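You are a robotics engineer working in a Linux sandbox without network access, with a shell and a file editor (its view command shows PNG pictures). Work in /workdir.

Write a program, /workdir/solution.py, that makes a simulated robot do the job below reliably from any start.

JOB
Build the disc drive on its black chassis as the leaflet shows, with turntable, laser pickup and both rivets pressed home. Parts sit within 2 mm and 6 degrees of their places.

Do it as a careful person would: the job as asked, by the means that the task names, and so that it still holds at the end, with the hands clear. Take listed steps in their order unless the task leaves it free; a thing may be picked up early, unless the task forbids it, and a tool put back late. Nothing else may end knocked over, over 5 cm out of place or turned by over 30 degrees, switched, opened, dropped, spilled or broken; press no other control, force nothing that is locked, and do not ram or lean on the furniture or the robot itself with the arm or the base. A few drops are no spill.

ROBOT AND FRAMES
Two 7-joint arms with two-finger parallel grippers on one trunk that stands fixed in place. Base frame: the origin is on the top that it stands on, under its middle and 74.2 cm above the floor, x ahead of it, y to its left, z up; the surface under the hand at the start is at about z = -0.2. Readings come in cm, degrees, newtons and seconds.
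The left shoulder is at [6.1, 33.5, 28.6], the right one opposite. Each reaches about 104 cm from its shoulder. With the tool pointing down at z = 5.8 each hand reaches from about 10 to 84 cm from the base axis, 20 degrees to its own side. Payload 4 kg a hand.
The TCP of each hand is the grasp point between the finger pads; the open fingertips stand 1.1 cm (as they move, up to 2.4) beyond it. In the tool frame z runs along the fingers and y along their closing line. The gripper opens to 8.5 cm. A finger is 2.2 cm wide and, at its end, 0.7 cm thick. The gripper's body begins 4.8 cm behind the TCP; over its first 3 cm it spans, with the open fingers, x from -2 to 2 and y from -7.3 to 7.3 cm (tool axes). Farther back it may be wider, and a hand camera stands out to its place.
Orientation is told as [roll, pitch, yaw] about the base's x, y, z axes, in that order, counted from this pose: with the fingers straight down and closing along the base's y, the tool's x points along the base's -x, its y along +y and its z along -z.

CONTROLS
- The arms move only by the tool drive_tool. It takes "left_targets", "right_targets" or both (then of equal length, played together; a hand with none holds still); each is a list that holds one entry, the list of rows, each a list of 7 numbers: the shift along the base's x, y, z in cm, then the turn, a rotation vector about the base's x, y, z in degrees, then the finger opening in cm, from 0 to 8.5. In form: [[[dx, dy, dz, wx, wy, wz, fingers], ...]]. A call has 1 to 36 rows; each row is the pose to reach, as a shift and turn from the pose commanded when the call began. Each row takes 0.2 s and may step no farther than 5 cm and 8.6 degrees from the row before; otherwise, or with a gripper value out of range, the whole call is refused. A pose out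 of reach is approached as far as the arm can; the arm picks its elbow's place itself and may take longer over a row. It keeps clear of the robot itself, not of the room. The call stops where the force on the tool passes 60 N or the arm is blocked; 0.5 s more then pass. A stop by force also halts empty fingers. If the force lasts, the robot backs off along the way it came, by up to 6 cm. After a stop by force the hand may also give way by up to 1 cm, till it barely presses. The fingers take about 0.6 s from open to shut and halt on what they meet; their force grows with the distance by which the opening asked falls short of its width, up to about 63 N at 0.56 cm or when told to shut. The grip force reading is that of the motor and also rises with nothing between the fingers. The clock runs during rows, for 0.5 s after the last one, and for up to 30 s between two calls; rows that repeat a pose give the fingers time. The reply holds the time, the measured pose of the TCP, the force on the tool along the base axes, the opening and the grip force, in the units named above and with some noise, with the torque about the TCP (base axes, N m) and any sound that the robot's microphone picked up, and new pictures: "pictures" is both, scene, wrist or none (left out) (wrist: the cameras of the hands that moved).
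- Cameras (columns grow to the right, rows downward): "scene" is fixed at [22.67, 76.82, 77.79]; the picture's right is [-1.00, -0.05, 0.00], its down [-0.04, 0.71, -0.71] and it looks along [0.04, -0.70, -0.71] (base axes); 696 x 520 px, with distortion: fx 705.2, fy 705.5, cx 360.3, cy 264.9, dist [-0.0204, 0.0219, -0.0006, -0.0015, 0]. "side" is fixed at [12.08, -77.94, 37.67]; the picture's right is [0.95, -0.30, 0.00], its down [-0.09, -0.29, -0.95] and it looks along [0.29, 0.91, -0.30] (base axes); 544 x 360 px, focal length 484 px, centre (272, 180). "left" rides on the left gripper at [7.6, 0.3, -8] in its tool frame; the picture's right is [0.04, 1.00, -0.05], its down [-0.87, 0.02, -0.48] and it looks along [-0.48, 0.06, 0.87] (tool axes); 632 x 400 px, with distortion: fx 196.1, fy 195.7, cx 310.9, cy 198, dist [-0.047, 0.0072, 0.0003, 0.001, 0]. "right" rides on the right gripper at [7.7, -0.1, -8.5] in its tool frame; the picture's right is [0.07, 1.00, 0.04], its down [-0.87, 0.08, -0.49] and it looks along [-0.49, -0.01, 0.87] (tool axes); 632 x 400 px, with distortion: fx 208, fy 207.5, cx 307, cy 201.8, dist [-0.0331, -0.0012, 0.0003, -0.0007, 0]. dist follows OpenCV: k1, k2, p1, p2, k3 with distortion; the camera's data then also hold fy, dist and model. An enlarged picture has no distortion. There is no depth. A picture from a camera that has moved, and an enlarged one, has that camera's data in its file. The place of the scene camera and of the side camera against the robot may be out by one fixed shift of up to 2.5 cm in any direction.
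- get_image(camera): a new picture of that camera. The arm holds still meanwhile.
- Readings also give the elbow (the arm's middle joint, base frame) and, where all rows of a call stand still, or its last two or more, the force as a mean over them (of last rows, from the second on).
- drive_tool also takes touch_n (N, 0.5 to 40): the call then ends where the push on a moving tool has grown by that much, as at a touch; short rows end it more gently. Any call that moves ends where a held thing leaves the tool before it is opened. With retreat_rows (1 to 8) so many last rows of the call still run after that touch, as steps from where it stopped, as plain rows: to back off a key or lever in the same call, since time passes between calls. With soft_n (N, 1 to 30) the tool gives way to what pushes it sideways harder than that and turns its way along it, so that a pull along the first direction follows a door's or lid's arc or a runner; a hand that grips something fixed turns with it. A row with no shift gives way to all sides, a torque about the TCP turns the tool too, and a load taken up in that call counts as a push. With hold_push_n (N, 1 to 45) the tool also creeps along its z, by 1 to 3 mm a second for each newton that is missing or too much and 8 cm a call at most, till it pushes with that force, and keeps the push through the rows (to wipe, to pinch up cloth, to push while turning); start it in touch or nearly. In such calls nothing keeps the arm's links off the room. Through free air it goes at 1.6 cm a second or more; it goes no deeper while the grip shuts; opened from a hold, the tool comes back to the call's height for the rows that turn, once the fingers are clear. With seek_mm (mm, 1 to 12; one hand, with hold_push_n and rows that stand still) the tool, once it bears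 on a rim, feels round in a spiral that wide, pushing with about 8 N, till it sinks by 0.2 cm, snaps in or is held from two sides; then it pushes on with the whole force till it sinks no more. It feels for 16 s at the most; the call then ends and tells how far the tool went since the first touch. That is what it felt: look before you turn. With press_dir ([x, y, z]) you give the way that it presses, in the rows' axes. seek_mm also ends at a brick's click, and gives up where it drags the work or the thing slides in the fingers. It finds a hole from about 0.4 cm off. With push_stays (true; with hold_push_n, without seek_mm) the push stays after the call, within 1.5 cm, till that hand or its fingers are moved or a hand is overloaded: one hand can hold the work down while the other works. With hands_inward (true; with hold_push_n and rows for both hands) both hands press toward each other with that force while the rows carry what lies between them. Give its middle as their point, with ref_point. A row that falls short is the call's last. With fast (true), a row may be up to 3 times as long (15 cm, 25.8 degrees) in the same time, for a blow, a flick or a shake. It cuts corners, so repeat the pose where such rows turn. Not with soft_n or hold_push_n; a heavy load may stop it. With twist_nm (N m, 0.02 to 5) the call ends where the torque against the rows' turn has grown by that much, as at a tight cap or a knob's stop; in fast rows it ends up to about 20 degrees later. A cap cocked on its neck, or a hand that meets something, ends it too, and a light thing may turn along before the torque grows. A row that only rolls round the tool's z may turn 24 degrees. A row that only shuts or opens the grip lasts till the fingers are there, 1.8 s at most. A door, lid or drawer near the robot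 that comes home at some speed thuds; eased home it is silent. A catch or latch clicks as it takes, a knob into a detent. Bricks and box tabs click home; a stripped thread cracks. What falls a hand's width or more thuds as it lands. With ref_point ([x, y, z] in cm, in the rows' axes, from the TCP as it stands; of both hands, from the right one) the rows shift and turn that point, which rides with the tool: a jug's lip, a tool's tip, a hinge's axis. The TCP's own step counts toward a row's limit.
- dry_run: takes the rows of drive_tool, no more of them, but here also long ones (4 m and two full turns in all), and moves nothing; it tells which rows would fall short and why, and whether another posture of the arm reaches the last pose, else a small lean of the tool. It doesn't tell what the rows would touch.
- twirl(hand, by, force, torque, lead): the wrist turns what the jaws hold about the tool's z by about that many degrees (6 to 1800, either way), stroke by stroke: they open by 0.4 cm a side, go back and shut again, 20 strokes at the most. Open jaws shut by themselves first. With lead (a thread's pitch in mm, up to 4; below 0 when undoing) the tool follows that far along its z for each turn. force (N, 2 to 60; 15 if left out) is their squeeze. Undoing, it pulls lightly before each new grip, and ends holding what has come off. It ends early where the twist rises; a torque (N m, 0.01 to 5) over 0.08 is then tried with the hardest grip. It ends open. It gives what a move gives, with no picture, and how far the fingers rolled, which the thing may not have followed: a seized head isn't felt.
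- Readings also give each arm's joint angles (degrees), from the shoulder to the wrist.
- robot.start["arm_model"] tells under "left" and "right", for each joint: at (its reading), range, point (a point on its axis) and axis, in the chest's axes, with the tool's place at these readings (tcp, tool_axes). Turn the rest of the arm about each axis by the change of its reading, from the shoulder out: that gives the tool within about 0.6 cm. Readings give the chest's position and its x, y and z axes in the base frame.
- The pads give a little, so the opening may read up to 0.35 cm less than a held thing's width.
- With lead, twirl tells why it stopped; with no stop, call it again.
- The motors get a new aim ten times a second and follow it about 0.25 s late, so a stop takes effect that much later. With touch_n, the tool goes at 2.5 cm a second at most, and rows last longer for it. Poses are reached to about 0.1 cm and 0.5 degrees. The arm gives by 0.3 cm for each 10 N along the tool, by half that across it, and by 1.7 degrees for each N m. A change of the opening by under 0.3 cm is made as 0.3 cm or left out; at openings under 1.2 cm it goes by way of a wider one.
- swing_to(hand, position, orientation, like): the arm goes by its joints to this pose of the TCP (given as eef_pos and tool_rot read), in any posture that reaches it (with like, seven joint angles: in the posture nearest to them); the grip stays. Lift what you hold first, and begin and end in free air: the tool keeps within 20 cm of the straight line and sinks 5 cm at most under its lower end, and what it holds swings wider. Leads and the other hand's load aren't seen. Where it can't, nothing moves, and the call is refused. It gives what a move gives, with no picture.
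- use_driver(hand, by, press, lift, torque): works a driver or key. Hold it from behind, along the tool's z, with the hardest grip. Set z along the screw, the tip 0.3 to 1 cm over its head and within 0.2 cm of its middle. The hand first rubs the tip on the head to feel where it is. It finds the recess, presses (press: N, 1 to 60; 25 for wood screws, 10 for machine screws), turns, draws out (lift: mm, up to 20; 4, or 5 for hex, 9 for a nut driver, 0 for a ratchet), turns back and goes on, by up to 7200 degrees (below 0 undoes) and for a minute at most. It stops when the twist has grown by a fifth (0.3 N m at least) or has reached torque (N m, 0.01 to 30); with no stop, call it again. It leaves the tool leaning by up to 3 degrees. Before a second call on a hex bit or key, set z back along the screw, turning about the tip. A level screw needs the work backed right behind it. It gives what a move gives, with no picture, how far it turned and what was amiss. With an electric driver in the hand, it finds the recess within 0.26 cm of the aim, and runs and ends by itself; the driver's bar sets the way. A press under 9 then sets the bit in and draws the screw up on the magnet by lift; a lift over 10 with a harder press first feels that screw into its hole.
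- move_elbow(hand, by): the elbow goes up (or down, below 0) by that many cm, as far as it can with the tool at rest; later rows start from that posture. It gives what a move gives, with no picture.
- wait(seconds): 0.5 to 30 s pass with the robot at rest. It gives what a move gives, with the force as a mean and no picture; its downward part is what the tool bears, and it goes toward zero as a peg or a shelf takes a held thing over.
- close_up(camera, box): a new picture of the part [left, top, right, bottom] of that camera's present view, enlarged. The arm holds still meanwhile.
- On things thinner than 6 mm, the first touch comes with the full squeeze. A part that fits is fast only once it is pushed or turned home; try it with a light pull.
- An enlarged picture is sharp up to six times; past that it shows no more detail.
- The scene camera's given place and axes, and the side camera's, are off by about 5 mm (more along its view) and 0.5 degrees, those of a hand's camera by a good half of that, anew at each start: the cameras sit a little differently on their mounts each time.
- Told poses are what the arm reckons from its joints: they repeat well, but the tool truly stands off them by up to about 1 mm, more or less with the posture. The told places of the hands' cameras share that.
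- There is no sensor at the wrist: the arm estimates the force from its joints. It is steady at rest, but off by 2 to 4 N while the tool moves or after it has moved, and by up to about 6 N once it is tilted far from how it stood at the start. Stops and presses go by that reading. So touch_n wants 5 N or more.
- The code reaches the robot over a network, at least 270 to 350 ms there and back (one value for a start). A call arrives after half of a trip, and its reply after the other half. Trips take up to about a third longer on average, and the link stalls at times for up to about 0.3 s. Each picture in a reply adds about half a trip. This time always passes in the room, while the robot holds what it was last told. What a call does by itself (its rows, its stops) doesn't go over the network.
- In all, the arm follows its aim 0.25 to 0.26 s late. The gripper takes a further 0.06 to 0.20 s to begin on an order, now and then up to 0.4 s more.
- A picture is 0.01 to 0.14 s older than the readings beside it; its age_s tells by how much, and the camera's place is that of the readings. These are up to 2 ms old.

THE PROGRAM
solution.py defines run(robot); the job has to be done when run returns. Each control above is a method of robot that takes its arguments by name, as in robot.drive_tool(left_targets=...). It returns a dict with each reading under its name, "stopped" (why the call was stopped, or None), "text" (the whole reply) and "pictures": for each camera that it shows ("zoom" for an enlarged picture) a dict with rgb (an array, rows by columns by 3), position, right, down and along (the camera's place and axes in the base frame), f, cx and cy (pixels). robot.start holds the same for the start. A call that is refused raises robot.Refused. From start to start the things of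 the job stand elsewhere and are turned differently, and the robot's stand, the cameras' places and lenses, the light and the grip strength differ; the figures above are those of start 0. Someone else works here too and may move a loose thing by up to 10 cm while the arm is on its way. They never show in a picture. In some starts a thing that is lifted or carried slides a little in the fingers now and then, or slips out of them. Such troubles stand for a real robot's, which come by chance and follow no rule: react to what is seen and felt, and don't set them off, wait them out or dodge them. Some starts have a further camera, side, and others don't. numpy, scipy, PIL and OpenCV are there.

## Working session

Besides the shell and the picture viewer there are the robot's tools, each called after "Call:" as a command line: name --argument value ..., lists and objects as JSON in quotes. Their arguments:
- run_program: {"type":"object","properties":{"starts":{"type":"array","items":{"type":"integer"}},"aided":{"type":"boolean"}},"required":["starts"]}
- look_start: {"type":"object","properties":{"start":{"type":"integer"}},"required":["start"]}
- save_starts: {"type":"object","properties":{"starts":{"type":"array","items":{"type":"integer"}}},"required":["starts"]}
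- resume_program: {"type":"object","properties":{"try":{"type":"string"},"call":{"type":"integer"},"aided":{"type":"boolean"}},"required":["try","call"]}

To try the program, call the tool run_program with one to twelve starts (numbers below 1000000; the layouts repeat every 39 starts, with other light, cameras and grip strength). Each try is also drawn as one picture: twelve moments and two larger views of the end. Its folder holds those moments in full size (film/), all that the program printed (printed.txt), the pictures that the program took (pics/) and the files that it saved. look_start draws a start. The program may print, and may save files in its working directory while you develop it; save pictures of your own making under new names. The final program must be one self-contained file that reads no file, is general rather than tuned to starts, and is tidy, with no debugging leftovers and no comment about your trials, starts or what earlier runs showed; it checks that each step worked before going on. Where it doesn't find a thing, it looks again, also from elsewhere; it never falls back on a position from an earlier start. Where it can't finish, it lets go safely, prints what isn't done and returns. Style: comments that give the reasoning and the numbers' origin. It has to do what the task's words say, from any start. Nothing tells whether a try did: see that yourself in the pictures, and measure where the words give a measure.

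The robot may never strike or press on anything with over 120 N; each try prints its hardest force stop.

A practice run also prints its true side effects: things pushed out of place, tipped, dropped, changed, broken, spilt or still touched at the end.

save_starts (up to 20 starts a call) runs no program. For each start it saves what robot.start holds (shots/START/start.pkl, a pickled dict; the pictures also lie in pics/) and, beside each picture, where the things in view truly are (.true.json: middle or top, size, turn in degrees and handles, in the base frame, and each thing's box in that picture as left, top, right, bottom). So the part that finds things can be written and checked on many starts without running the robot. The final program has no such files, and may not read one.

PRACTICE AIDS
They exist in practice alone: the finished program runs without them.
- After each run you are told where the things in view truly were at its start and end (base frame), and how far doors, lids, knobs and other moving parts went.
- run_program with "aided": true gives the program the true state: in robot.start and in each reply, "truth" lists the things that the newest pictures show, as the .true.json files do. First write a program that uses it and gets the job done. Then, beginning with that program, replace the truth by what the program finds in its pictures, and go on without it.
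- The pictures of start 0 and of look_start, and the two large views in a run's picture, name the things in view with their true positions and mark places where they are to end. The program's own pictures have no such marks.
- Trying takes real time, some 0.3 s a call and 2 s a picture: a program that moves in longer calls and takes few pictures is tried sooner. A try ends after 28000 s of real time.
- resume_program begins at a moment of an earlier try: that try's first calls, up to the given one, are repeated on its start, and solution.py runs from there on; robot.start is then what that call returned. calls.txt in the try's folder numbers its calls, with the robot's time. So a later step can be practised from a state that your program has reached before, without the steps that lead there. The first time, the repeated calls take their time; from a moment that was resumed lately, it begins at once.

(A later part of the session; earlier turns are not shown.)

```bash
cd /workdir && cat dev/src/00_head.py dev/src/20_parts.py dev/src/40_arm.py
```

```text
"""Builds the disc drive on its chassis.

Every thing is known as a small solid model. Its pose is measured by fitting the model's edges to
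enlarged pictures from the hand cameras, and the same models keep the hands clear of the room.
Lengths are in cm, angles in degrees, forces in N. Poses are 4 x 4 matrices in the base frame.
"""
import collections
import colorsys
import functools
import itertools

import cv2
import numpy as np
from scipy.optimize import least_squares
from scipy.spatial.transform import Rotation

X, Y, Z = np.eye(3)


# ------------------------------------------------------------------------------------------------
# Poses
# ------------------------------------------------------------------------------------------------

def unit(v):
    return v / np.maximum(np.linalg.norm(v, axis=-1, keepdims=True), 1e-12)


def norm(v):
    return np.sqrt(np.einsum('...i,...i', v, v))


def shift(v):
    T = np.eye(4)
    T[:3, 3] = v
    return T


def turn(v):
    """The turn by a rotation vector in degrees."""
    T = np.eye(4)
    T[:3, :3] = cv2.Rodrigues(np.radians(np.asarray(v, float)))[0]
    return T


def turn_of(T):
    return Rotation.from_matrix(T[..., :3, :3]).as_rotvec(degrees=True)


def moved(T, by=(0, 0, 0), turned=(0, 0, 0)):
    """T shifted, and turned about its own origin, along the base axes."""
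    out = turn(turned) @ T
    out[:3, 3] = T[:3, 3] + by
    return out


def change(A, B):
    """The shift and turn that take pose A to pose B, as six numbers."""
    return np.r_[B[:3, 3] - A[:3, 3], turn_of(B @ inv(A))]


def inv(T):
    return np.linalg.inv(T)


def apply(T, points):
    return np.asarray(points, float) @ T[:3, :3].T + T[:3, 3]


def angle(a, b):
    return np.degrees(np.arccos(np.clip((unit(a) * unit(b)).sum(-1), -1, 1)))


def wrap(degrees):
    return (degrees + 180) % 360 - 180


def heading(v):
    return np.degrees(np.arctan2(v[..., 1], v[..., 0]))


def swing(a, b):
    """The shortest turn that takes direction a to direction b, as a rotation vector."""
    return unit(np.cross(a, b)) * angle(a, b)[..., None]


def circle(n):
    a = 2 * np.pi * np.arange(n) / n
    return np.c_[np.cos(a), np.sin(a)]


# ------------------------------------------------------------------------------------------------
# The kit. Its lengths are read off enlarged pictures and scaled to a chassis 22.4 long; all pieces
# share one size factor, which is measured anew. In the chassis's frame x runs to the right as the
# leaflet draws it, y away from the reader, and z up from the board.
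# ------------------------------------------------------------------------------------------------

FLOOR, BOSS, TOWER = 1.2, 2.05, 5.4     # heights of the chassis's floor, pulley boss and towers
GEAR_PINS = (-6.2, -3.4, 2.7), (-7.4, -0.33, 3.3), (-6.2, 2.3, 3.85)
DAMPER_PINS = [(x, y, 3.45) for x in (-1.8, 7.4) for y in (2.0, -2.0)]
RIVET_HOLES = (0, 5.2), (0, -5.2)
BOARD_THICK, PLATE = 0.9, 0.4           # thickness of the board and of the bridge


def chassis_shape():
    shape = Shape(0.1).box((-11.2, 11.2), (-7.3, 7.3), (0, 0.8))
    shape.box((-10.5, 10.5), (-6.5, 6.5), (0, FLOOR), edges=False)
    for wall, z in (0, 0.8), (0, 1.82), (0.24, 1.82), (0.24, FLOOR):
        shape.rectangle((wall - 10.5, 10.5 - wall), (wall - 6.5, 6.5 - wall), z)
    for side in (-1, 1):
        shape.box((side * 10.26, side * 10.5), (-6.5, 6.5), (0, 1.82), edges=False)
        shape.box((-10.5, 10.5), (side * 6.26, side * 6.5), (0, 1.82), edges=False)
        shape.box((-1.8, 1.8), (side * 4.4, side * 6), (FLOOR, TOWER)).ring(0.32, TOWER, (0, side * 5.2))
        shape.turned([(0.2, TOWER), (0.2, 5.8), (0.12, 6)], (side * 1.2, side * 5.2))
    for x, y, top in (*GEAR_PINS, *DAMPER_PINS):
        shape.turned([(0.25, FLOOR), (0.25, top - 0.25), (0.165, top)], (x, y))
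    shape.turned([(0.6, FLOOR), (0.6, BOSS)], GEAR_PINS[2][:2])
    return shape.turned([(1.2, FLOOR), (1.2, 2.48), (1.1, 2.58)], (-4, 4.8))


def frame_shape():
    shape = Shape(0.1).box((-5.54, 5.54), (-2.68, 2.68), (0, 0.27)).box((0.4, 2.8), (-1.48, 1.48), (0.5, 0.98))
    shape.turned([(1.18, 0.27), (1.18, 1.07), (0.19, 1.07), (0.19, 1.65), (0.12, 1.8)], (-2.8, 0))
    for side in (-1, 1):
        shape.box((-3.56, 3.56), (side * 2.68, side * 2.81), (0, 1.23))
        shape.ring(0.295, 0.27, (4.6, side * 2)).ring(0.295, 0.27, (-4.6, side * 2))
        shape.turned([(0.2, 0.98), (0.2, 1.45), (0.13, 1.6)], (2, side * 0.8))
    for x in (-0.85, 3.93):
        shape.box((x - 0.15, x + 0.15), (-1.37, 1.37), (0.27, 0.93))
    return shape


def bridge_shape():
    shape = Shape(0.1, twofold=True).box((-2.2, 2.2), (-6.2, 6.2), (0, PLATE)).ring(1.38, PLATE)
    for side in (-1, 1):
        shape.box((side * 2.02, side * 2.2), (-3.98, 3.98), (PLATE, 1.06))
        shape.ring(0.335, PLATE, (0, side * 5.2)).ring(0.22, PLATE, (side * 1.2, side * 5.2))
    return shape


def damper_shape():
    half = [(0.745, 0), (0.8, 0.055), (0.8, 0.445), (0.73, 0.515), (0.6, 0.515)]
    return bored(Shape(0.09, twofold=True).turned(half + [(r, 1.41 - z) for r, z in half[::-1]]))


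def pickup_shape():
    shape = Shape(0.08).box((-1.2, 1.2), (-1.5, 1.5), (0, 1.2)).box((0.2, 1.12), (-1.33, 1.33), (1.2, 1.28))
    shape.ring(0.3, 0, (0.4, 0.8)).ring(0.3, 0, (0.4, -0.8))
    return shape.turned([(0.53, 1.2), (0.53, 1.35), (0.3, 1.35), (0.21, 1.42)], (-0.5, 0))


def wheel_shape(lower, disc, hub, toothed=False):
    """Up to three cylinders on one another, each as (radius, top). Teeth count to half their depth."""
    profile = [(lower[0], 0), lower] if lower[1] else []
    profile += [(disc[0], lower[1]), disc, (hub[0], disc[1]), (hub[0], hub[1] - 0.06), (hub[0] - 0.06, hub[1])]
    return Shape(0.09, toothed).turned(profile)


def bored(shape):
    return shape.ring(0.28, 0).ring(0.28, shape.cones[-1, 5])


CHASSIS = chassis_shape()
BOARD = Shape(0.5).box((-29, 29), (-15.8, 13.8), (-BOARD_THICK, 0))
BLOCK = Shape(0.5).box((-11.55, -2.5), (-14.25, -11.4), (0, 1.7))      # the wooden one that is fixed to the board
# The leaflet, from the middle of its lower edge, with the dark plan view that is printed on it.
LEAFLET = Shape(0.2).box((-21, 21), (0, 30.2), (-0.05, 0)).rectangle((7.7, 18), (1, 7.8), 0)
LEAFLET_LEAN = 60
LEAFLET_BULK = Shape(5).box((-22, 22), (-0.5, 31.5), (-20, 0.5))     # with its prop and a margin
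LEAFLET_STRIP = Shape(5).box((-40, 40), (-0.5, 35), (-20, 0.5))      # wherever behind the board it stands
# What lies round the work place isn't looked at, so the hands keep high over it, and short of the wall.
OUTSKIRTS = (Shape(9).box((-120, -46), (-40, 40), (0, 18)).box((46, 120), (-40, 40), (0, 18))
             .box((-46, 46), (24, 40), (0, 18)).box((-46, 46), (33, 40), (0, 120)))
BRIDGE, DAMPER = bridge_shape(), damper_shape()
RIVET = Shape(0.08).turned([(0.21, 0), (0.3, 0.15), (0.3, 1.3), (0.65, 1.3), (0.65, 2.24), (0.59, 2.3)])
TURNTABLE = Shape(0.08).turned([(1.4, 0), (1.4, 0.91), (0.72, 0.91), (0.58, 1.32)])

# Hue, how far it may stray, and the range of saturation. They are wide, since glare pales a colour.
COLOURS = {'red': (355, 35, 0.2, 1), 'orange': (26, 22, 0.45, 1), 'yellow': (52, 20, 0.2, 1),
           'green': (135, 28, 0.18, 1), 'blue': (220, 22, 0.38, 1), 'white': (0, 180, 0, 0.25),
           'grey': (0, 180, 0, 0.5)}


class Hold:
    """A place for the fingers. Its frame has the closing line as y; the pads touch along its z."""

    def __init__(self, width, low, high, at=(0, 0), turned=(0, 0, 0), cost=0.0):
        self.width, self.length, self.cost = width, high - low, cost
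        self.frame = shift((*at, (low + high) / 2)) @ turn(turned)


class Part:
    """seat is where its underside ends up; entry is how far above that it first meets its pin or hole.
    face is the height at which it can be pressed down and the gap to leave between the fingertips
    for that. mark is a colour and where it shows, for a part that is otherwise grey."""

    def __init__(self, name, shape, colour, seat, entry, holds, face=None, push_fit=False, mark=None):
        self.name, self.shape, self.colour, self.seat, self.entry = name, shape, colour, seat, entry
        self.holds, self.face, self.push_fit, self.mark = holds, face, push_fit, mark
        self.soft = shape is DAMPER

    def like(self, other):
        return self.shape is other.shape and self.colour == other.colour


def damper(name, colour, pin):
    return Part(name, DAMPER, colour, (*pin[:2], FLOOR), pin[2] - FLOOR,
                [Hold(1.6, 0, 1.4), Hold(1.4, 0.1, 1.3, turned=90 * X, cost=1)], face=(1.4, 0.9))     # astride the pin


def rivet(name, hole):
    return Part(name, RIVET, 'white', (*hole, TOWER + PLATE - 1.3), 1.3,
                [Hold(1.3, 1.3, 2.2), Hold(2.3, 0.9, 1.4, turned=90 * X, cost=1)], face=(2.3, 0), push_fit=True)


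def wheel(name, colour, pin, foot, lower, disc, hub, toothed=False):
    return Part(name, bored(wheel_shape(lower, disc, hub, toothed)), colour, (*pin[:2], foot), pin[2] - foot,
                [Hold(2 * hub[0], disc[1], hub[1]), Hold(2 * disc[0] - 0.15 * toothed, lower[1], disc[1], cost=3)],
                face=(hub[1], 0))


# The leaflet's steps 2 to 9. The frame lies on the 1.4 high dampers, and carries the next two parts.
DECK = FLOOR + 1.4
PARTS = [
    wheel('large gear', 'white', GEAR_PINS[0], FLOOR, (0, 0), (2.4, 0.78), (0.8, 1.9), toothed=True),
    wheel('double gear', 'yellow', GEAR_PINS[1], FLOOR, (0.88, 0.85), (2.1, 1.4), (0.7, 2.4), toothed=True),
    wheel('belt pulley', 'red', GEAR_PINS[2], BOSS, (0.78, 0.71), (1.9, 1.17), (0.7, 2.22)),
    damper('rear blue damper', 'blue', DAMPER_PINS[0]),
    damper('front blue damper', 'blue', DAMPER_PINS[1]),
    damper('rear orange damper', 'orange', DAMPER_PINS[2]),
    damper('front orange damper', 'orange', DAMPER_PINS[3]),
    Part('motor frame', frame_shape(), 'grey', (2.8, 0, DECK), DAMPER_PINS[0][2] - DECK,
         [Hold(5.7, 0, 1.2, (x, 0), cost=abs(x) / 2) for x in (0.7, 2.5, -2.5)], face=(1.23, 4.8)),    # on its rails
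    Part('turntable', TURNTABLE, 'grey', (0, 0, DECK + 1.05), 0.75,
         [Hold(2.8, 0, 0.9), Hold(1.3, 0.15, 1.15, turned=90 * X, cost=3)],
         face=(1.3, 0), push_fit=True, mark=('yellow', (0, 0, 1.3))),
    Part('laser pickup', pickup_shape(), 'grey', (4.4, 0, DECK + 1.0), 0.6,
         [Hold(3.0, 0, 1.2), Hold(2.4, 0, 1.2, turned=90 * Z)],
         face=(1.2, 1.5), push_fit=True, mark=('green', (0.7, 0, 1.28))),     # astride the lens
    Part('clamp bridge', BRIDGE, 'grey', (0, 0, TOWER), 0.6,
         [Hold(4.4, 0, 1.1, (0, y), 90 * Z, cost=abs(y) / 2) for y in (0, 2.5, -2.5)], face=(PLATE, 5)),
    Part('disc clamper', wheel_shape((1.25, 0.63), (1.66, 0.96), (0.77, 2.0)), 'green', (0, 0, TOWER + PLATE - 0.63), 0.63,
         [Hold(1.6, 0.97, 2.0), Hold(3.4, 0.55, 1.05, cost=3)], face=(2.0, 0)),
    rivet('rear rivet', RIVET_HOLES[0]),
    rivet('front rivet', RIVET_HOLES[1])]


# ------------------------------------------------------------------------------------------------
# The hand and the arm
# ------------------------------------------------------------------------------------------------

DOWN = np.diag([-1.0, 1, -1, 1])                # the tool's axes at zero roll, pitch and yaw
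UPPER_ARM, FOREARM, WRIST = 42.08, 31.44, 30.95  # between the joints of arm_model, and on to the TCP
PAD_WIDTH, PAD_THICK, WIDEST = 2.2, 0.72, 8.5
HIGH = 36.0     # a TCP height at which the fingers pass over the leaflet, the tallest thing about
SIGHT = unit(np.array([0, -0.27, 1]))           # where in a camera's view things are best looked at
# The pale sides of the shut pads, in the tool frame. They show how the camera really sits on the hand.
PLATES = Shape(0.06).box((1.09, 1.1), (0.09, 0.565), (-1.21, 2.22)).box((1.09, 1.1), (-0.565, -0.09), (-1.21, 2.22))


class Trouble(Exception):
    """A step didn't go as planned."""


def fingertip(opening):
    """How far the tips stand beyond the TCP: they swing on 5.7 cm links, from 2.4 shut to 1.1 open."""
    return 2.4 + 5.7 * (np.sqrt(1 - (opening / 11.4 - 0.103) ** 2) - 1)


def hand_shape(opening):
    """The hand as far as it blocks its own camera's view, drawn a little large."""
    shape, gap, tip = Shape(1), opening / 2, fingertip(opening)
    for side in (-1, 1):
        for half, ys, zs in ((1.22, (-0.12, 0.7), (tip - 3.8, tip + 0.05)), (0.9, (0, 1.5), (tip - 4, tip - 0.7)),
                             (1.5, (0, 3.3), (-9, tip - 3.6)), (2.1, (-1.0, 1.5), (-8, tip - 3.75))):
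            shape.box((-half, half), side * (gap + np.array(ys)), zs)
    return shape.box((-2, 2), (-4, 4), (-12, -4.8))


def hand_balls(opening, camera):
    """The hand and wrist as balls (x, y, z, radius) in the tool frame, for keeping clear of things."""
    gap, tip = opening / 2, fingertip(opening)
    knuckle = np.array([5.5, -6.35]) + opening / WIDEST * np.array([0.7, -2.35])
    r = PAD_THICK / 2
    finger = [(x, gap + r, tip - z, r) for x in (-0.74, -0.25, 0.25, 0.74) for z in (r, 0.9, 1.5, 2.3, 3.2)]
    finger += [(x, gap + y, tip, 0) for x in (-1.1, 1.1) for y in (0, PAD_THICK)]
    finger += [(x, gap + 0.92, tip - z, 0.55) for x in (-0.3, 0.3) for z in (1.4, 2.1, 2.9)]
    finger += [(x, gap + 0.75, tip - 4.45, 0.7) for x in (-1.35, -0.45, 0.45, 1.35)]
    finger += [(x, gap / 2 + 1.05, tip / 2 - 6.1, 1.0) for x in (-1.1, 1.1)]
    finger += [(x, gap + 2.55, tip - 5.1, 0.8) for x in (-0.7, 0.7)]
    finger += [(0, gap + 1.6, tip - 4.2, 0.95), (0, *knuckle, 1.5),
               (0, *(knuckle + (gap + 2.55, tip - 5.1)) / 2, 1.5)]
    balls = [(x, side * y, z, r) for side in (-1, 1) for x, y, z, r in finger]
    balls += [(x, y, z, 3.4) for x in (-1.5, 1.5) for y in (-1.5, 1.5) for z in (-9.7, -12.5)]
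    balls += [(0, 0, -7.5, 2.7), (0, 0, -15.5, 5), (0, 0, -19, 5.2), (0, 0, -24, 5.8), (0, 0, -30, 7)]
    balls += [(*apply(camera, (0, 0, -1.2)), 3.3), (5, 0, -12, 2.5), *[(5.3, y, -17, 3) for y in (-3, 0, 3)]]
    return np.array(balls)


def skin(body):
    """Some points of a body, as balls without a radius."""
    return np.pad(body.world(body.shape.points[::8]), ((0, 0), (0, 1)))


class Arm:
    def __init__(self, robot, side):
        self.robot, self.side = robot, side
        start = robot.start
        model = start['arm_model'][side]
        self.shoulder = np.add(start['chest position'], (*model['point'][0][:2], model['point'][1][2]))
        out = turn(np.sign(self.shoulder[1]) * 45 * Z)     # parked, it points away from the work
        self.park = shift(self.shoulder * (1, 1, 0)) @ out @ shift((46, 0, HIGH)) @ turn(180 * Z) @ DOWN
        self.roll_sense = np.sign(model['axis'][6][2])    # how the last joint's reading follows the yaw
        self.snaps = 0              # how many push fits have been heard to go home
        self.note(start)
        self.command, self.readings = self.pose, 1
        self.opening = WIDEST       # as asked for; width is as measured
        self.held = None            # the body in the fingers, in the tool frame
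        self.lens = start['pictures'].get(side) or robot.get_image(camera=side)['pictures'][side]
        self.told_mount = inv(self.pose) @ camera_pose(self.lens)
        self.mount = self.told_mount
        self.gains = np.ones(3)     # the camera's white balance
        self.doubt = 0              # by how much its told poses disagree more than usual

    def note(self, reply):
        self.reply = reply
        self.snaps += 'snap' in str(reply.get('heard'))
        self.pose = shift(reply[self.side + '_eef_pos'])
        self.pose[:3, :3] = Rotation.from_euler('xyz', reply[self.side + '_tool_rot'], degrees=True).as_matrix()
        self.pose = self.pose @ DOWN
        self.width = reply[self.side + '_width']
        self.grip = reply[self.side + '_gripper_force']
        self.force = np.array(reply[self.side + '_force'])
        self.joints = np.array(reply[self.side + '_joint angles'])
        self.elbow = np.array(reply[self.side + '_elbow'])

    @property
    def holding(self):
        return self.grip > 0.8 and self.width > 0.3

    @property
    def load(self):
        """The held body in the base frame."""
        return self.held.at(self.pose @ self.held.pose)

    def near(self, pose, cm, degrees):
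        miss = change(self.pose, pose)
        return norm(miss[:3]) < cm and norm(miss[3:]) < degrees

    # Reach

    def wrist(self, poses):
        return poses[..., :3, 3] - WRIST * poses[..., :3, 2]

    def high_elbow(self, poses):
        """Where the elbow is for these tool poses when it stands as high as it can."""
        out = self.wrist(poses) - self.shoulder
        far, along = norm(out)[..., None], unit(out)
        ahead = (UPPER_ARM ** 2 - FOREARM ** 2 + far ** 2) / (2 * far)
        rise = np.sqrt(np.maximum(UPPER_ARM ** 2 - ahead ** 2, 0))
        return self.shoulder + ahead * along + rise * unit(Z - along * along[..., 2:])

    def slack(self, poses):
        """By how many degrees the joints stay inside their ranges at these poses, with a high elbow.

        The wrist is also kept from lying straight or bending backward, and the upper arm from standing
        upright: there the joints may flip over into a posture that has its stops in the way.
        """
        wrist, elbow, pointing = self.wrist(poses), self.high_elbow(poses), poses[..., :3, 2]
        out, forearm = wrist - self.shoulder, unit(wrist - elbow)
        bend = np.degrees(np.arccos(np.clip((norm(out) ** 2 - UPPER_ARM ** 2 - FOREARM ** 2)
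                                            / (2 * UPPER_ARM * FOREARM), -1, 1)))
        hinge = np.cross(forearm, pointing)
        pitch = angle(forearm, pointing)
        return np.min([145 - bend, (bend - 8) / 3, 117 - pitch, pitch - 8,
                       (120 - angle(hinge, np.cross(Z, out))) / 2,
                       (168 - angle(hinge, -poses[..., :3, 1])) / 2,
                       86 - angle(elbow - self.shoulder, out * (1, 1, 0)),
                       norm(out[..., :2]) - 15], axis=0)

    def coordinates(self, poses):
        """Tool poses as distance and bearing from the shoulder, height, lean and yaw. The yaw counts on
        from the middle of the last joint's range. So an even change from one such set to another goes
        round the arm's base, and never through that joint's stop."""
        R, out = poses @ DOWN, poses[..., :2, 3] - self.shoulder[:2]
        middle = heading(self.wrist(poses) - self.shoulder) + 180
        lean = swing(Z, R[..., :3, 2])
        yaw = np.degrees(np.arctan2(R[..., 1, 0] - R[..., 0, 1], R[..., 0, 0] + R[..., 1, 1]))
        return np.stack([norm(out), heading(out), R[..., 2, 3], lean[..., 0], lean[..., 1], middle + wrap(yaw - middle)], -1)

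    def pose_at(self, c):
        position = self.shoulder * (1, 1, 0) + apply(turn(c[1] * Z), (c[0], 0, c[2]))
        return shift(position) @ turn((c[3], c[4], 0)) @ turn(c[5] * Z) @ DOWN

    def effort(self, goal, start=None):
        """Roughly the seconds that a move takes; a degree of bearing is about a cm."""
        d = self.coordinates(goal) - self.coordinates(self.pose if start is None else start)
        return norm(d[..., :3]) / 25 + (norm(d[..., 3:5]) + abs(d[..., 5])) / 60

    def steps(self, corners, cm, degrees):
        """Poses from one set of coordinates to the next, no farther apart than cm and degrees."""
        poses = []
        for a, b in zip(corners, corners[1:]):
            d = b - a
            length = norm(d[:3] * (1, np.radians(max(a[0], b[0])), 1))
            n = int(max(length / cm, (norm(d[3:5]) + abs(d[5])) / degrees)) + 1
            poses += [self.pose_at(a + d * (i + 1) / n) for i in range(n)]
        return np.array(poses)

    # Controls

    def drive(self, poses, **options):
        """Runs through these poses; tells why it stopped early, if it did.

        Rows count from the commanded pose, which isn't told. Each move ends some 0.05 cm off it, so it is
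        followed by a running mean of the readings, and taken from them afresh after a stop.
        """
        for first in range(0, len(poses), 36):
            batch = poses[first:first + 36]
            rows = [[*map(float, change(self.command, pose)), float(self.opening)] for pose in batch]
            self.note(self.robot.drive_tool(**{self.side + '_targets': [rows]}, **options))
            sound = not self.reply['stopped'] and self.near(batch[-1], 0.3, 1.5)
            self.readings = min(self.readings + 1, 5) if sound else 1
            self.command = moved(batch[-1], *np.split(change(batch[-1], self.pose) / self.readings, 2))
            if self.reply['stopped']:
                return self.reply['stopped']
        return None

    def straight(self, pose, cm=4.0, **options):
        d = change(self.command, pose)
        n = int(max(norm(d[:3]) / cm, norm(d[3:]) / 8)) + 1
        return self.drive([moved(self.command, *np.split(d * (i + 1) / n, 2)) for i in range(n)], **options)

    def settle(self, pose, within):
        """Goes to a pose close by, and corrects till the readings show it no farther aside than this."""
        for _ in range(5):
            self.straight(pose, 0.6)
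            if norm(change(self.pose, pose)[:2]) < within:
                break

    def fingers(self, opening):
        self.opening = float(np.clip(opening, 0, WIDEST))
        self.note(self.robot.drive_tool(**{self.side + '_targets': [[[0, 0, 0, 0, 0, 0, self.opening]]]}))

    def raise_elbow(self, allowed=1.3):
        """The elbow drifts sideways as the tool turns, while slack() counts on a high one."""
        sag = self.high_elbow(self.pose)[2] - self.elbow[2]
        if sag > allowed:
            self.note(self.robot.move_elbow(hand=self.side, by=float(sag + 1)))

    def reach_out(self, radius, spin=0):
        """Takes the hand up high, to this distance from the shoulder's upright axis."""
        out = unit((self.pose[:3, 3] - self.shoulder)[:2])
        goal = np.r_[self.shoulder[:2] + radius * out, HIGH]
        self.straight(moved(self.pose, goal - self.pose[:3, 3], spin * Z))

    def unflip(self):
        """With its second joint below zero the shoulder is flipped, and soon meets a stop. It comes
        right if the elbow goes round by the side to behind the shoulder, and from there over the top."""
        for _ in range(3):
            if self.joints[1] > 0:
                break
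            if self.high_elbow(self.pose)[2] - self.elbow[2] < 3:
                self.note(self.robot.move_elbow(hand=self.side, by=-4.0))
            self.reach_out(22)
            self.raise_elbow(0.2)
            self.reach_out(44)

    def limber_up(self):
        """Gets from the start posture, whose last joint is near a stop, to the kind that slack() counts on."""
        self.straight(moved(self.pose, (HIGH - self.pose[2, 3]) * Z))
        self.reach_out(44, -0.5 * self.joints[6] * self.roll_sense)
        self.unflip()
        self.raise_elbow()

    def look(self, point, radius):
        """An enlarged picture that shows at least radius round a point."""
        told = self.pose @ self.told_mount
        zoom = close_up(self.robot, self.side, self.lens, told, point, radius)
        self.pose = camera_pose(zoom) @ inv(self.told_mount)    # told to more digits than tool_rot
        rgb = np.clip(zoom['rgb'] * self.gains, 0, 255).astype(np.uint8)
        k = min(1.0, FINE * apply(inv(told), point)[2] / zoom['f'])
        return Picture(cv2.resize(rgb, None, fx=k, fy=k, interpolation=cv2.INTER_AREA), self.pose @ self.mount, k * zoom['f'],
                       (k * zoom['cx'] - 0.5, k * zoom['cy'] - 0.5), [Body(hand_shape(self.width), self.pose)])


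def camera_pose(data):
    u, _, v = np.linalg.svd(np.c_[data['right'], data['down'], data['along']])
    T = shift(data['position'])
    T[:3, :3] = u @ v
    return T


def close_up(robot, name, lens, camera, point, radius):
    """Asks a camera for the part of its view round a point, enlarged six times at most."""
    p = apply(inv(camera), point)
    size = np.array(lens['rgb'].shape[1::-1])
    if p[2] < 0.4 * norm(p):
        raise Trouble('the %s camera faces away from what it should see' % name)
    xy = p[:2] / p[2]
    k1, k2 = lens['dist'][:2] if 'dist' in lens else (0, 0)
    middle = lens['f'] * xy * (1 + k1 * (xy @ xy) + k2 * (xy @ xy) ** 2) + (lens['cx'], lens['cy'])
    half = size / 2 * np.clip(2 * radius * lens['f'] / p[2] * np.hypot(1, xy[1]) / size[1], 1 / 6, 1)
    middle = np.clip(middle, half, size - half)
    box = [int(v) for v in np.rint(np.r_[middle - half, middle + half])]
    return robot.close_up(camera=name, box=box)['pictures']['zoom']
```

```bash
cd /workdir && cat dev/src/50_room.py dev/src/80_plan.py
```

```text
# ------------------------------------------------------------------------------------------------
# Getting about
# ------------------------------------------------------------------------------------------------

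class Room:
    """What stands round the hands, and the moves that keep clear of it. One arm works at a time."""

    def __init__(self, robot):
        self.arms = Arm(robot, 'right'), Arm(robot, 'left')
        self.arm = self.arms[0]     # the one at work
        stands = Shape(5).turned([(6.5, -1), (6.5, 22)])    # the mast's foot between the arms
        for arm in self.arms:
            x, y = arm.shoulder[:2]
            stands.turned([(5.7, -1), (5.7, 20), (9, 20), (9, 70)], (x, y))     # with the room that the robot keeps free
            stands.box((x - 5.2, x + 5.2), (y - 5.2, y + 5.2), (-1, 1.5))
        self.things = {'stands': Body(stands, np.eye(4))}    # by name; parts by their Part
        self.table = HIGH - 14      # till the top has been looked at, the hands stay well above it

    def clearances(self, balls, poses, without=None, far=2.5):
        """For each pose and each ball, how far it stays from everything, up to far."""
        centres = balls[:, :3] @ poses[:, :3, :3].transpose(0, 2, 1) + poses[:, None, :3, 3]
        gaps = centres[..., 2] - self.table - balls[:, 3]
        for name, body in self.things.items():
            near = norm(centres - body.middle) - balls[:, 3] < body.radius + far
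            if name is not without and near.any():
                radii = np.broadcast_to(balls[:, 3], near.shape)[near]
                gaps[near] = np.minimum(gaps[near], body.distance(centres[near], radii + far) - radii)
        return np.minimum(gaps, far)

    def space(self, points, without):
        """How far these points lie from everything but the ground."""
        return np.min([body.distance(points) for name, body in self.things.items() if name not in (without, 'board')], 0)

    def bulk(self, arm):
        """The balls of a hand as it is now, and as it will be once its fingers have moved."""
        return np.r_[hand_balls(arm.width, arm.mount), skin(arm.held) if arm.held else hand_balls(arm.opening, arm.mount)]

    def route(self, arm, start, goal, balls, without=None):
        """The corners of the shortest clear way between two poses, or None. It may rise at the start,
        come down at the end, and go by one pose between them at which the arm is at ease."""
        ends = np.array([start, goal])
        a, b = arm.coordinates(ends)
        end_gaps, slack = self.clearances(balls, ends, without).min(1), min(arm.slack(ends).min(), 1) - 1

        @functools.cache
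        def clear(*leg):
            poses = arm.steps(np.array(leg), 1.2, 4)
            if arm.slack(poses).min() < slack:
                return False
            # The arm cuts corners at speed, so it gets 1.5 cm, except where it leaves or nears an end.
            away = norm(poses[:, None, :3, 3] - ends[:, :3, 3])
            aside = norm(poses[:, None, :2, 3] - ends[:, :2, 3])
            wanted = np.minimum(1.5, (np.minimum(end_gaps - 0.15, 0.4) + 0.25 * aside + 0.02 * away).min(1))
            return (self.clearances(balls, poses, without, far=1.6).min(1) >= wanted).all()

        firsts, lasts = ([end + (0, 0, up, 0, 0, 0) for up in (0, 3, 7, 13, 22)] for end in (a, b))
        vias = [[np.r_[radius, c[1], z, 0, 0, c[5]]] for c in np.linspace(a, b, 5)
                for radius in (38, 47, 56) for z in (16, 26, HIGH)]
        ways = [np.array([a, first, *via, last, b]) for first, via, last in itertools.product(firsts, [[]] + vias, lasts)]
        for corners in sorted(ways, key=lambda way: norm(np.diff(way[:, :3], axis=0)).sum() + 10 * len(way)):
            if all(clear(tuple(p), tuple(q)) for p, q in zip(corners, corners[1:])):
                return corners
        return None

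    def follow(self, arm, corners):
        """Drives along a route. Each corner is held for a row, and the elbow is put right after
        every 100 degrees of turning."""
        poses = []
        for leg in zip(corners, corners[1:]):
            if norm(leg[1] - leg[0]) > 0.02:
                poses += poses[-1:] + list(arm.steps(leg, 4.7, 8.1))
        while poses:
            count = next((i for i, pose in enumerate(poses) if norm(change(arm.pose, pose)[3:]) > 100), len(poses))
            stop = arm.drive(poses[:count])
            if stop:
                raise Trouble('the %s hand stopped on its way: %s' % (arm.side, stop))
            arm.raise_elbow()
            if count == len(poses) or not arm.near(poses[count - 1], 1, 4):
                return
            poses = poses[count - 1:]

    def travel(self, arm, goal):
        if arm is not self.arm:
            self.park()
            self.arm = arm
        for _ in range(3):
            corners = self.route(arm, arm.command, goal, self.bulk(arm))
            if corners is None:
                break
            self.follow(arm, corners)
            if arm.near(goal, 0.5, 2.5):
                return
        raise Trouble('the %s hand found no way to its goal' % arm.side)

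    def park(self):
        self.travel(self.arm, self.arm.park)
        self.arm.unflip()

    def view_from(self, point, distance, arms=None, toward=None, unlike=(), spin=None):
        """Takes a hand to the handiest free pose from which its camera sees a point.

        The fingers fill the lower half of the picture, so the point is put 15 degrees above its middle.
        toward is the wanted direction of view; without it the tool points down, or else leans a little.
        unlike lists places of the camera to keep away from; spin is the wanted turn of the last joint.
        """
        choices = []
        for arm in arms or self.arms:
            sight = arm.mount[:3, :3] @ SIGHT
            poses = []
            leans = [np.zeros(3)] + [22 * turn(a * Z)[:3, 0] for a in range(0, 360, 90)] * (toward is None)
            for lean, yaw in itertools.product(leans, range(0, 360, 30)):
                pose = turn(lean) @ turn(yaw * Z) @ DOWN
                if toward is not None:
                    pose = turn(swing(pose[:3, :3] @ sight, toward)) @ pose
                poses.append(moved(pose, point - pose[:3, :3] @ (arm.mount[:3, 3] + distance * sight)))
            poses = np.array(poses)
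            arm.opening = WIDEST
            for pose in poses[(arm.slack(poses) > 5) & (self.clearances(self.bulk(arm), poses).min(1) > 1.5)]:
                eye = apply(pose, arm.mount[:3, 3])
                novelty = min([angle(eye - point, other - point) for other in unlike] + [22])
                cost = arm.effort(pose) + 4 * (arm is not self.arm) + 0.12 * angle(eye - point, Z) - 0.5 * novelty
                if spin is not None:
                    c = arm.coordinates(pose)
                    cost += 0.1 * abs(c[5] - c[1] - 180 - spin) + 0.3 * norm(c[3:5])
                choices.append((cost, arm, pose))
        for _, arm, pose in sorted(choices, key=lambda choice: choice[0])[:6]:
            if self.route(arm, arm.command, pose, self.bulk(arm)) is not None:
                return self.travel(arm, pose)
        raise Trouble('no hand can get its camera there')

    def in_view(self, point, distance):
        """Whether the camera at work has a good view of a point as it stands."""
        camera = self.arm.pose @ self.arm.mount
        p = apply(inv(camera), point)
        return (0.75 < norm(p) / distance < 1.2 and angle(camera[:3, 3] - point, Z) < 30
                and (abs(unit(p) - SIGHT)[:2] < (0.42, 0.15)).all())

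    def see(self, point, radius, subject=None):
        """A picture from the hand at work that knows which things, but for its subject, block the view."""
        picture = self.arm.look(point, radius)
        picture.blockers += [body for name, body in self.things.items()
                             if name != subject and (name == 'chassis' or name in PARTS)]
        return picture

    def see_part(self, part, body):
        return self.see(body.middle, min(body.radius + 1.5, 6), part)


# ------------------------------------------------------------------------------------------------
# Choosing a grip. Costs are on one rough scale, on which leaning the tool by 30 degrees costs 1.
# ------------------------------------------------------------------------------------------------

# Where a part may be let go: its poses and their costs, how far above them it may be released, from
# what height it is lowered, and how far the tool, and its camera's line of sight, may lean for that.
Goals = collections.namedtuple('Goals', 'poses costs lifts hover leans')
# Where the tool takes or leaves a part, and how far the fingers may open there.
Stance = collections.namedtuple('Stance', 'pose opening lift')
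Plan = collections.namedtuple('Plan', 'cost arm width pick place')
FLATTEST = 81, 90   # at these leans of the tool and of the line of sight, wrist and camera come down to the top
LIFT = 2.5          # how far a part is raised before it is carried off


def alike(body):
    """The poses in which a body looks as it does; a round one by steps, from that with a level y axis."""
    shape, middle = body.shape, shift(body.size * np.mean(body.shape.bounds, 0))
    turns = [np.eye(4)] + [middle @ turn(180 * (Y if shape.round else Z)) @ inv(middle)] * shape.twofold
    if shape.round:
        turns = [turn((heading(body.pose[2, :2]) + spin) * Z) @ T for T in turns for spin in range(0, 360, 15)]
    return body.pose @ np.array(turns)


def seat_goals(part, seat):
    """A part that is half way onto its pin drops, or can be pressed, the rest of the way.
    A low camera takes an error of height for one of place, so only a rivet, which can't be stood up
    first, is put in by a hand that leans far."""
    poses, entry, leaning = alike(seat), seat.size * part.entry, part.shape is RIVET
    return Goals(poses, np.zeros(len(poses)), entry * 0.14 * np.arange(4 + leaning), entry + 1, FLATTEST if leaning else (32, 46))


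def awkwardness(room, body):
    """What it would cost the arms to come at a resting body, leaning by up to 25 degrees toward its top."""
    tool = shift(body.middle + 4 * Z) @ turn((heading(body.axis) + 180) * Z) @ DOWN
    tool = moved(tool, turned=swing(Z, Z + 0.47 * body.axis))[None]
    return sum(min(posture_costs(arm, tool)[0], 5) + 5 * (room.clearances(hand_balls(0, arm.mount), tool).min() < 0)
               for arm in room.arms)


def resting_goals(room, part, body):
    """Open spots on either half of the board, for a part that can't go to its seat in one grip.
    It should come out nearer to upright; a rivet can't stand on its point, so it is laid on its side."""
    poses, costs = [], []
    for side in (-1, 1):
        grid = room.things['board'].world([(side * x, y, 0) for x in range(14, 25) for y in range(-11, 8)])
        space = room.space(grid, part)
        spot = grid[np.argmax(np.minimum(space, body.radius + 6) - 0.01 * norm(grid - grid.mean(0)))]
        if space.max() < body.radius + 0.5:
            continue
        for yaw, tilt, axis in itertools.product(range(0, 360, 30), range(-150, 181, 30), (Y,) if part.shape.round else (X, Y)):
            lying = body.at(turn(yaw * Z) @ turn(tilt * axis))
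            poses.append(moved(lying.pose, spot - (*lying.middle[:2], lying.lowest)))
            tilt = min(abs(tilt), 180 - abs(tilt)) if part.shape is DAMPER else abs(tilt)
            if part.shape is RIVET:
                costs.append(((tilt - 90) / 20) ** 2 + awkwardness(room, body.at(poses[-1])))
            else:
                costs.append(0.15 * tilt)
    return Goals(np.reshape(poses, (-1, 4, 4)), np.array(costs), (0, 0.3, 0.7), 1.7, FLATTEST)


def grips(hold, size, pitch):
    """Tool poses in a part's frame that take a hold, pitched about the closing line: (cost, pose).
    The less of the hold's length lies well on the pads, the more it costs."""
    frame = moved(hold.frame, (size - 1) * hold.frame[:3, 3]) @ turn(pitch * Y) @ DOWN
    line = np.outer(np.linspace(-0.48, 0.48, 25) * size * hold.length, hold.frame[:3, 2] @ frame[:3, :3])
    found = []
    for aside, depth in itertools.product(np.linspace(-0.84, 0.84, 9), np.arange(0.1, 1.35, 0.1)):
        contact = size * hold.length * np.mean((abs(line[:, 0] + aside) < PAD_WIDTH / 2 - 0.08) & (line[:, 2] < depth - 0.12))
        if contact > 0.28:
            found.append((hold.cost + 2 / contact + abs(aside) + 0.1 / depth,
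                          frame @ shift((-aside, 0, depth - fingertip(size * hold.width)))))
    return found


def posture_costs(arm, tools, leans=FLATTEST):
    """The cost of a leaning tool, of a camera that looks at the fingertips more flatly than the 37 degrees
    of an upright one, and of nearing a joint's stop; at each pose and on the way up from it."""
    lean = angle(tools[:, :3, 2], -Z)
    glance = angle(tools[:, :3, :3] @ (fingertip(0) * Z - arm.mount[:3, 3]), -Z)
    slack = np.minimum(arm.slack(tools), arm.slack(shift(6 * Z) @ tools))
    costs = (lean / 30) ** 2 + (np.maximum(glance - 37, 0) / 25) ** 2 + 0.2 * np.maximum(15 - slack, 0)
    return np.where((lean < leans[0]) & (glance < leans[1]) & (slack > 2), costs, np.inf)


def stances(room, arm, part, width, tools, costs, lifts=(0,)):
    """Adds the cost of a tight spot to that of each tool pose, and gives each its Stance. To gain
    room the fingers may open less, or stay higher."""
    shut = hand_balls(width, arm.mount)

    def tightness(todo, spare, lift):
        balls = np.r_[hand_balls(width + spare, arm.mount), shut[shut[:, 2] > fingertip(width) - 0.5]]
        gaps = room.clearances(balls, shift(lift * Z) @ tools[todo], part, far=0.3).min(1)
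        return np.where(gaps > 0.06, 60 * (0.3 - gaps) ** 2, np.inf)

    totals, chosen = np.full(len(tools), np.inf), {}
    free = np.flatnonzero(costs < np.inf)
    free = free[tightness(free, 0.5, max(lifts)) < np.inf]
    for extra, spare, lift in sorted((6 * lift + 3 * (1 - spare), spare, lift) for spare in (1, 0.5) for lift in lifts):
        todo = free[costs[free] + extra < np.minimum(totals[free], totals.min(initial=np.inf) + 1)]
        if len(todo):
            for i, total in zip(todo, costs[todo] + extra + tightness(todo, spare, lift)):
                if total < totals[i]:
                    totals[i], chosen[i] = total, Stance(tools[i], width + spare, lift)
    return totals, chosen


def poised(tool):
    """The pose from which the fingers come down on a part: above it, and along the pads' faces."""
    closing = tool[:3, 1]
    return moved(tool, 2.2 * unit(Z - closing * closing[2]))


def plan_move(room, part, goals, whim=0.0):
    """The cheapest Plan to take a part from where it lies to one of the goals in one grip, or None.

    Grips are tried in the order of what they cost at least. whim shakes up that order after a failure.
    """
    body, choices, dice = room.things[part], [], np.random.default_rng()
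    lying = alike(body)
    handicap = {arm: 1.5 * (arm is not room.arm) + 4 * arm.doubt + 3 * whim * dice.random() for arm in room.arms}
    # Few grips fit both between a lying rivet and the board and between its head and the bridge.
    pitches = range(0, 181, 6) if part.shape is RIVET else range(0 if part.shape.round else -165, 181, 15)
    for hold, pitch in itertools.product(part.holds, pitches):
        family = grips(hold, body.size, pitch)
        for arm, flip in itertools.product(room.arms, (np.eye(4), turn(180 * Z)) if family else ()):
            picks, places = lying @ family[0][1] @ flip, goals.poses @ family[0][1] @ flip
            pairs = ((posture_costs(arm, picks) + 0.2 * arm.effort(picks) + whim * dice.random(len(picks)))[:, None]
                     + posture_costs(arm, places, goals.leans) + goals.costs + 0.4 * arm.effort(places, picks[:, None]) + handicap[arm])
            least = pairs.min(initial=np.inf)
            choices += [(least + cost, cost, pairs, arm, body.size * hold.width, grip @ flip) for cost, grip in family]
    best = Plan(np.inf, *[None] * 4)
    for least, cost, pairs, arm, width, grip in sorted(choices, key=lambda choice: choice[0]):
        if least >= best.cost - 0.7:
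            break
        balls = hand_balls(width + 0.4, arm.mount)
        if (body.distance(apply(body.pose @ grip, balls[:, :3])) - balls[:, 3]).min() < 0.12:
            continue
        costs = np.where(pairs + cost < best.cost, pairs + cost, np.inf)
        totals, picks = stances(room, arm, part, width, lying @ grip, costs.min(1))
        i = totals.argmin()
        if totals[i] >= best.cost:
            continue
        totals, places = stances(room, arm, part, width, goals.poses @ grip, costs[i] - costs[i].min() + totals[i], goals.lifts)
        j = totals.argmin()
        if totals[j] >= best.cost:
            continue
        # A way that is barred for one grip is barred for its whole family, which shares pairs.
        if room.route(arm, arm.command, poised(picks[i].pose), hand_balls(picks[i].opening, arm.mount)) is None:
            pairs[i] = np.inf
        elif room.route(arm, moved(picks[i].pose, LIFT * Z), moved(places[j].pose, goals.hover * Z),
                        np.r_[balls, skin(body.at(inv(grip)))], part) is None:
            pairs[i, j] = np.inf
        else:
            best = Plan(totals[j], arm, width, picks[i], places[j])
    return best if best.arm else None


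def plan_nudge(room, part):
    """A level push that takes a hemmed-in part out into the open: (arm, opening, start, end), or None.
    The inside of one finger pushes; where there is room, the other keeps the part from rolling on."""
    body, choices = room.things[part], []
    for way, stroke in itertools.product(np.pad(circle(24), ((0, 0), (0, 1))), (2, 4, 6, 9)):
        path = np.array([shift(far * way) for far in np.arange(0, stroke + 0.1, 0.5)])
        gaps = room.clearances(skin(body), shift(0.3 * Z) @ path, part).min(1)
        before, after = room.space(body.middle + np.outer((0, stroke), way), part) - body.radius
        if gaps.min() < min(gaps[0], 0) - 0.15 or after < min(before + 0.5, 2):
            continue
        extent = (body.world(body.shape.points) - body.middle) @ way
        openings = min(np.ptp(extent) + 0.7, WIDEST), WIDEST
        for arm, opening, aside, yaw in itertools.product(room.arms, openings, (0, -0.45, 0.45, -0.9, 0.9), (-90, 90)):
            place = np.r_[body.middle[:2], body.lowest + 0.3 + fingertip(opening)] + (extent.min() - 0.3 + opening / 2) * way
            tools = path @ shift(place) @ turn((heading(way) + yaw) * Z) @ DOWN @ shift(aside * X)
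            cost = 0.2 * stroke - 2 * min(after, 3) + 2 * abs(aside) + 0.3 * opening + posture_costs(arm, tools[[0, -1]]).sum()
            choices.append((cost, arm, opening, tools))
    for cost, arm, opening, tools in sorted(choices, key=lambda choice: choice[0]):
        balls = hand_balls(opening, arm.mount)
        if (cost < np.inf and room.clearances(balls, tools, part, far=0.3).min() > 0.08
                and room.route(arm, arm.command, poised(tools[0]), balls) is not None):
            return arm, opening, tools[0], tools[-1]
    return None


def plan_release(room, part, width, goals):
    """The best Stance in which to leave the part that the hand at work holds, or None."""
    arm = room.arm
    tools = goals.poses @ inv(arm.held.pose)
    costs = posture_costs(arm, tools) + goals.costs + arm.effort(tools)
    totals, places = stances(room, arm, part, width, tools, costs, goals.lifts)
    return places[totals.argmin()] if places else None
```

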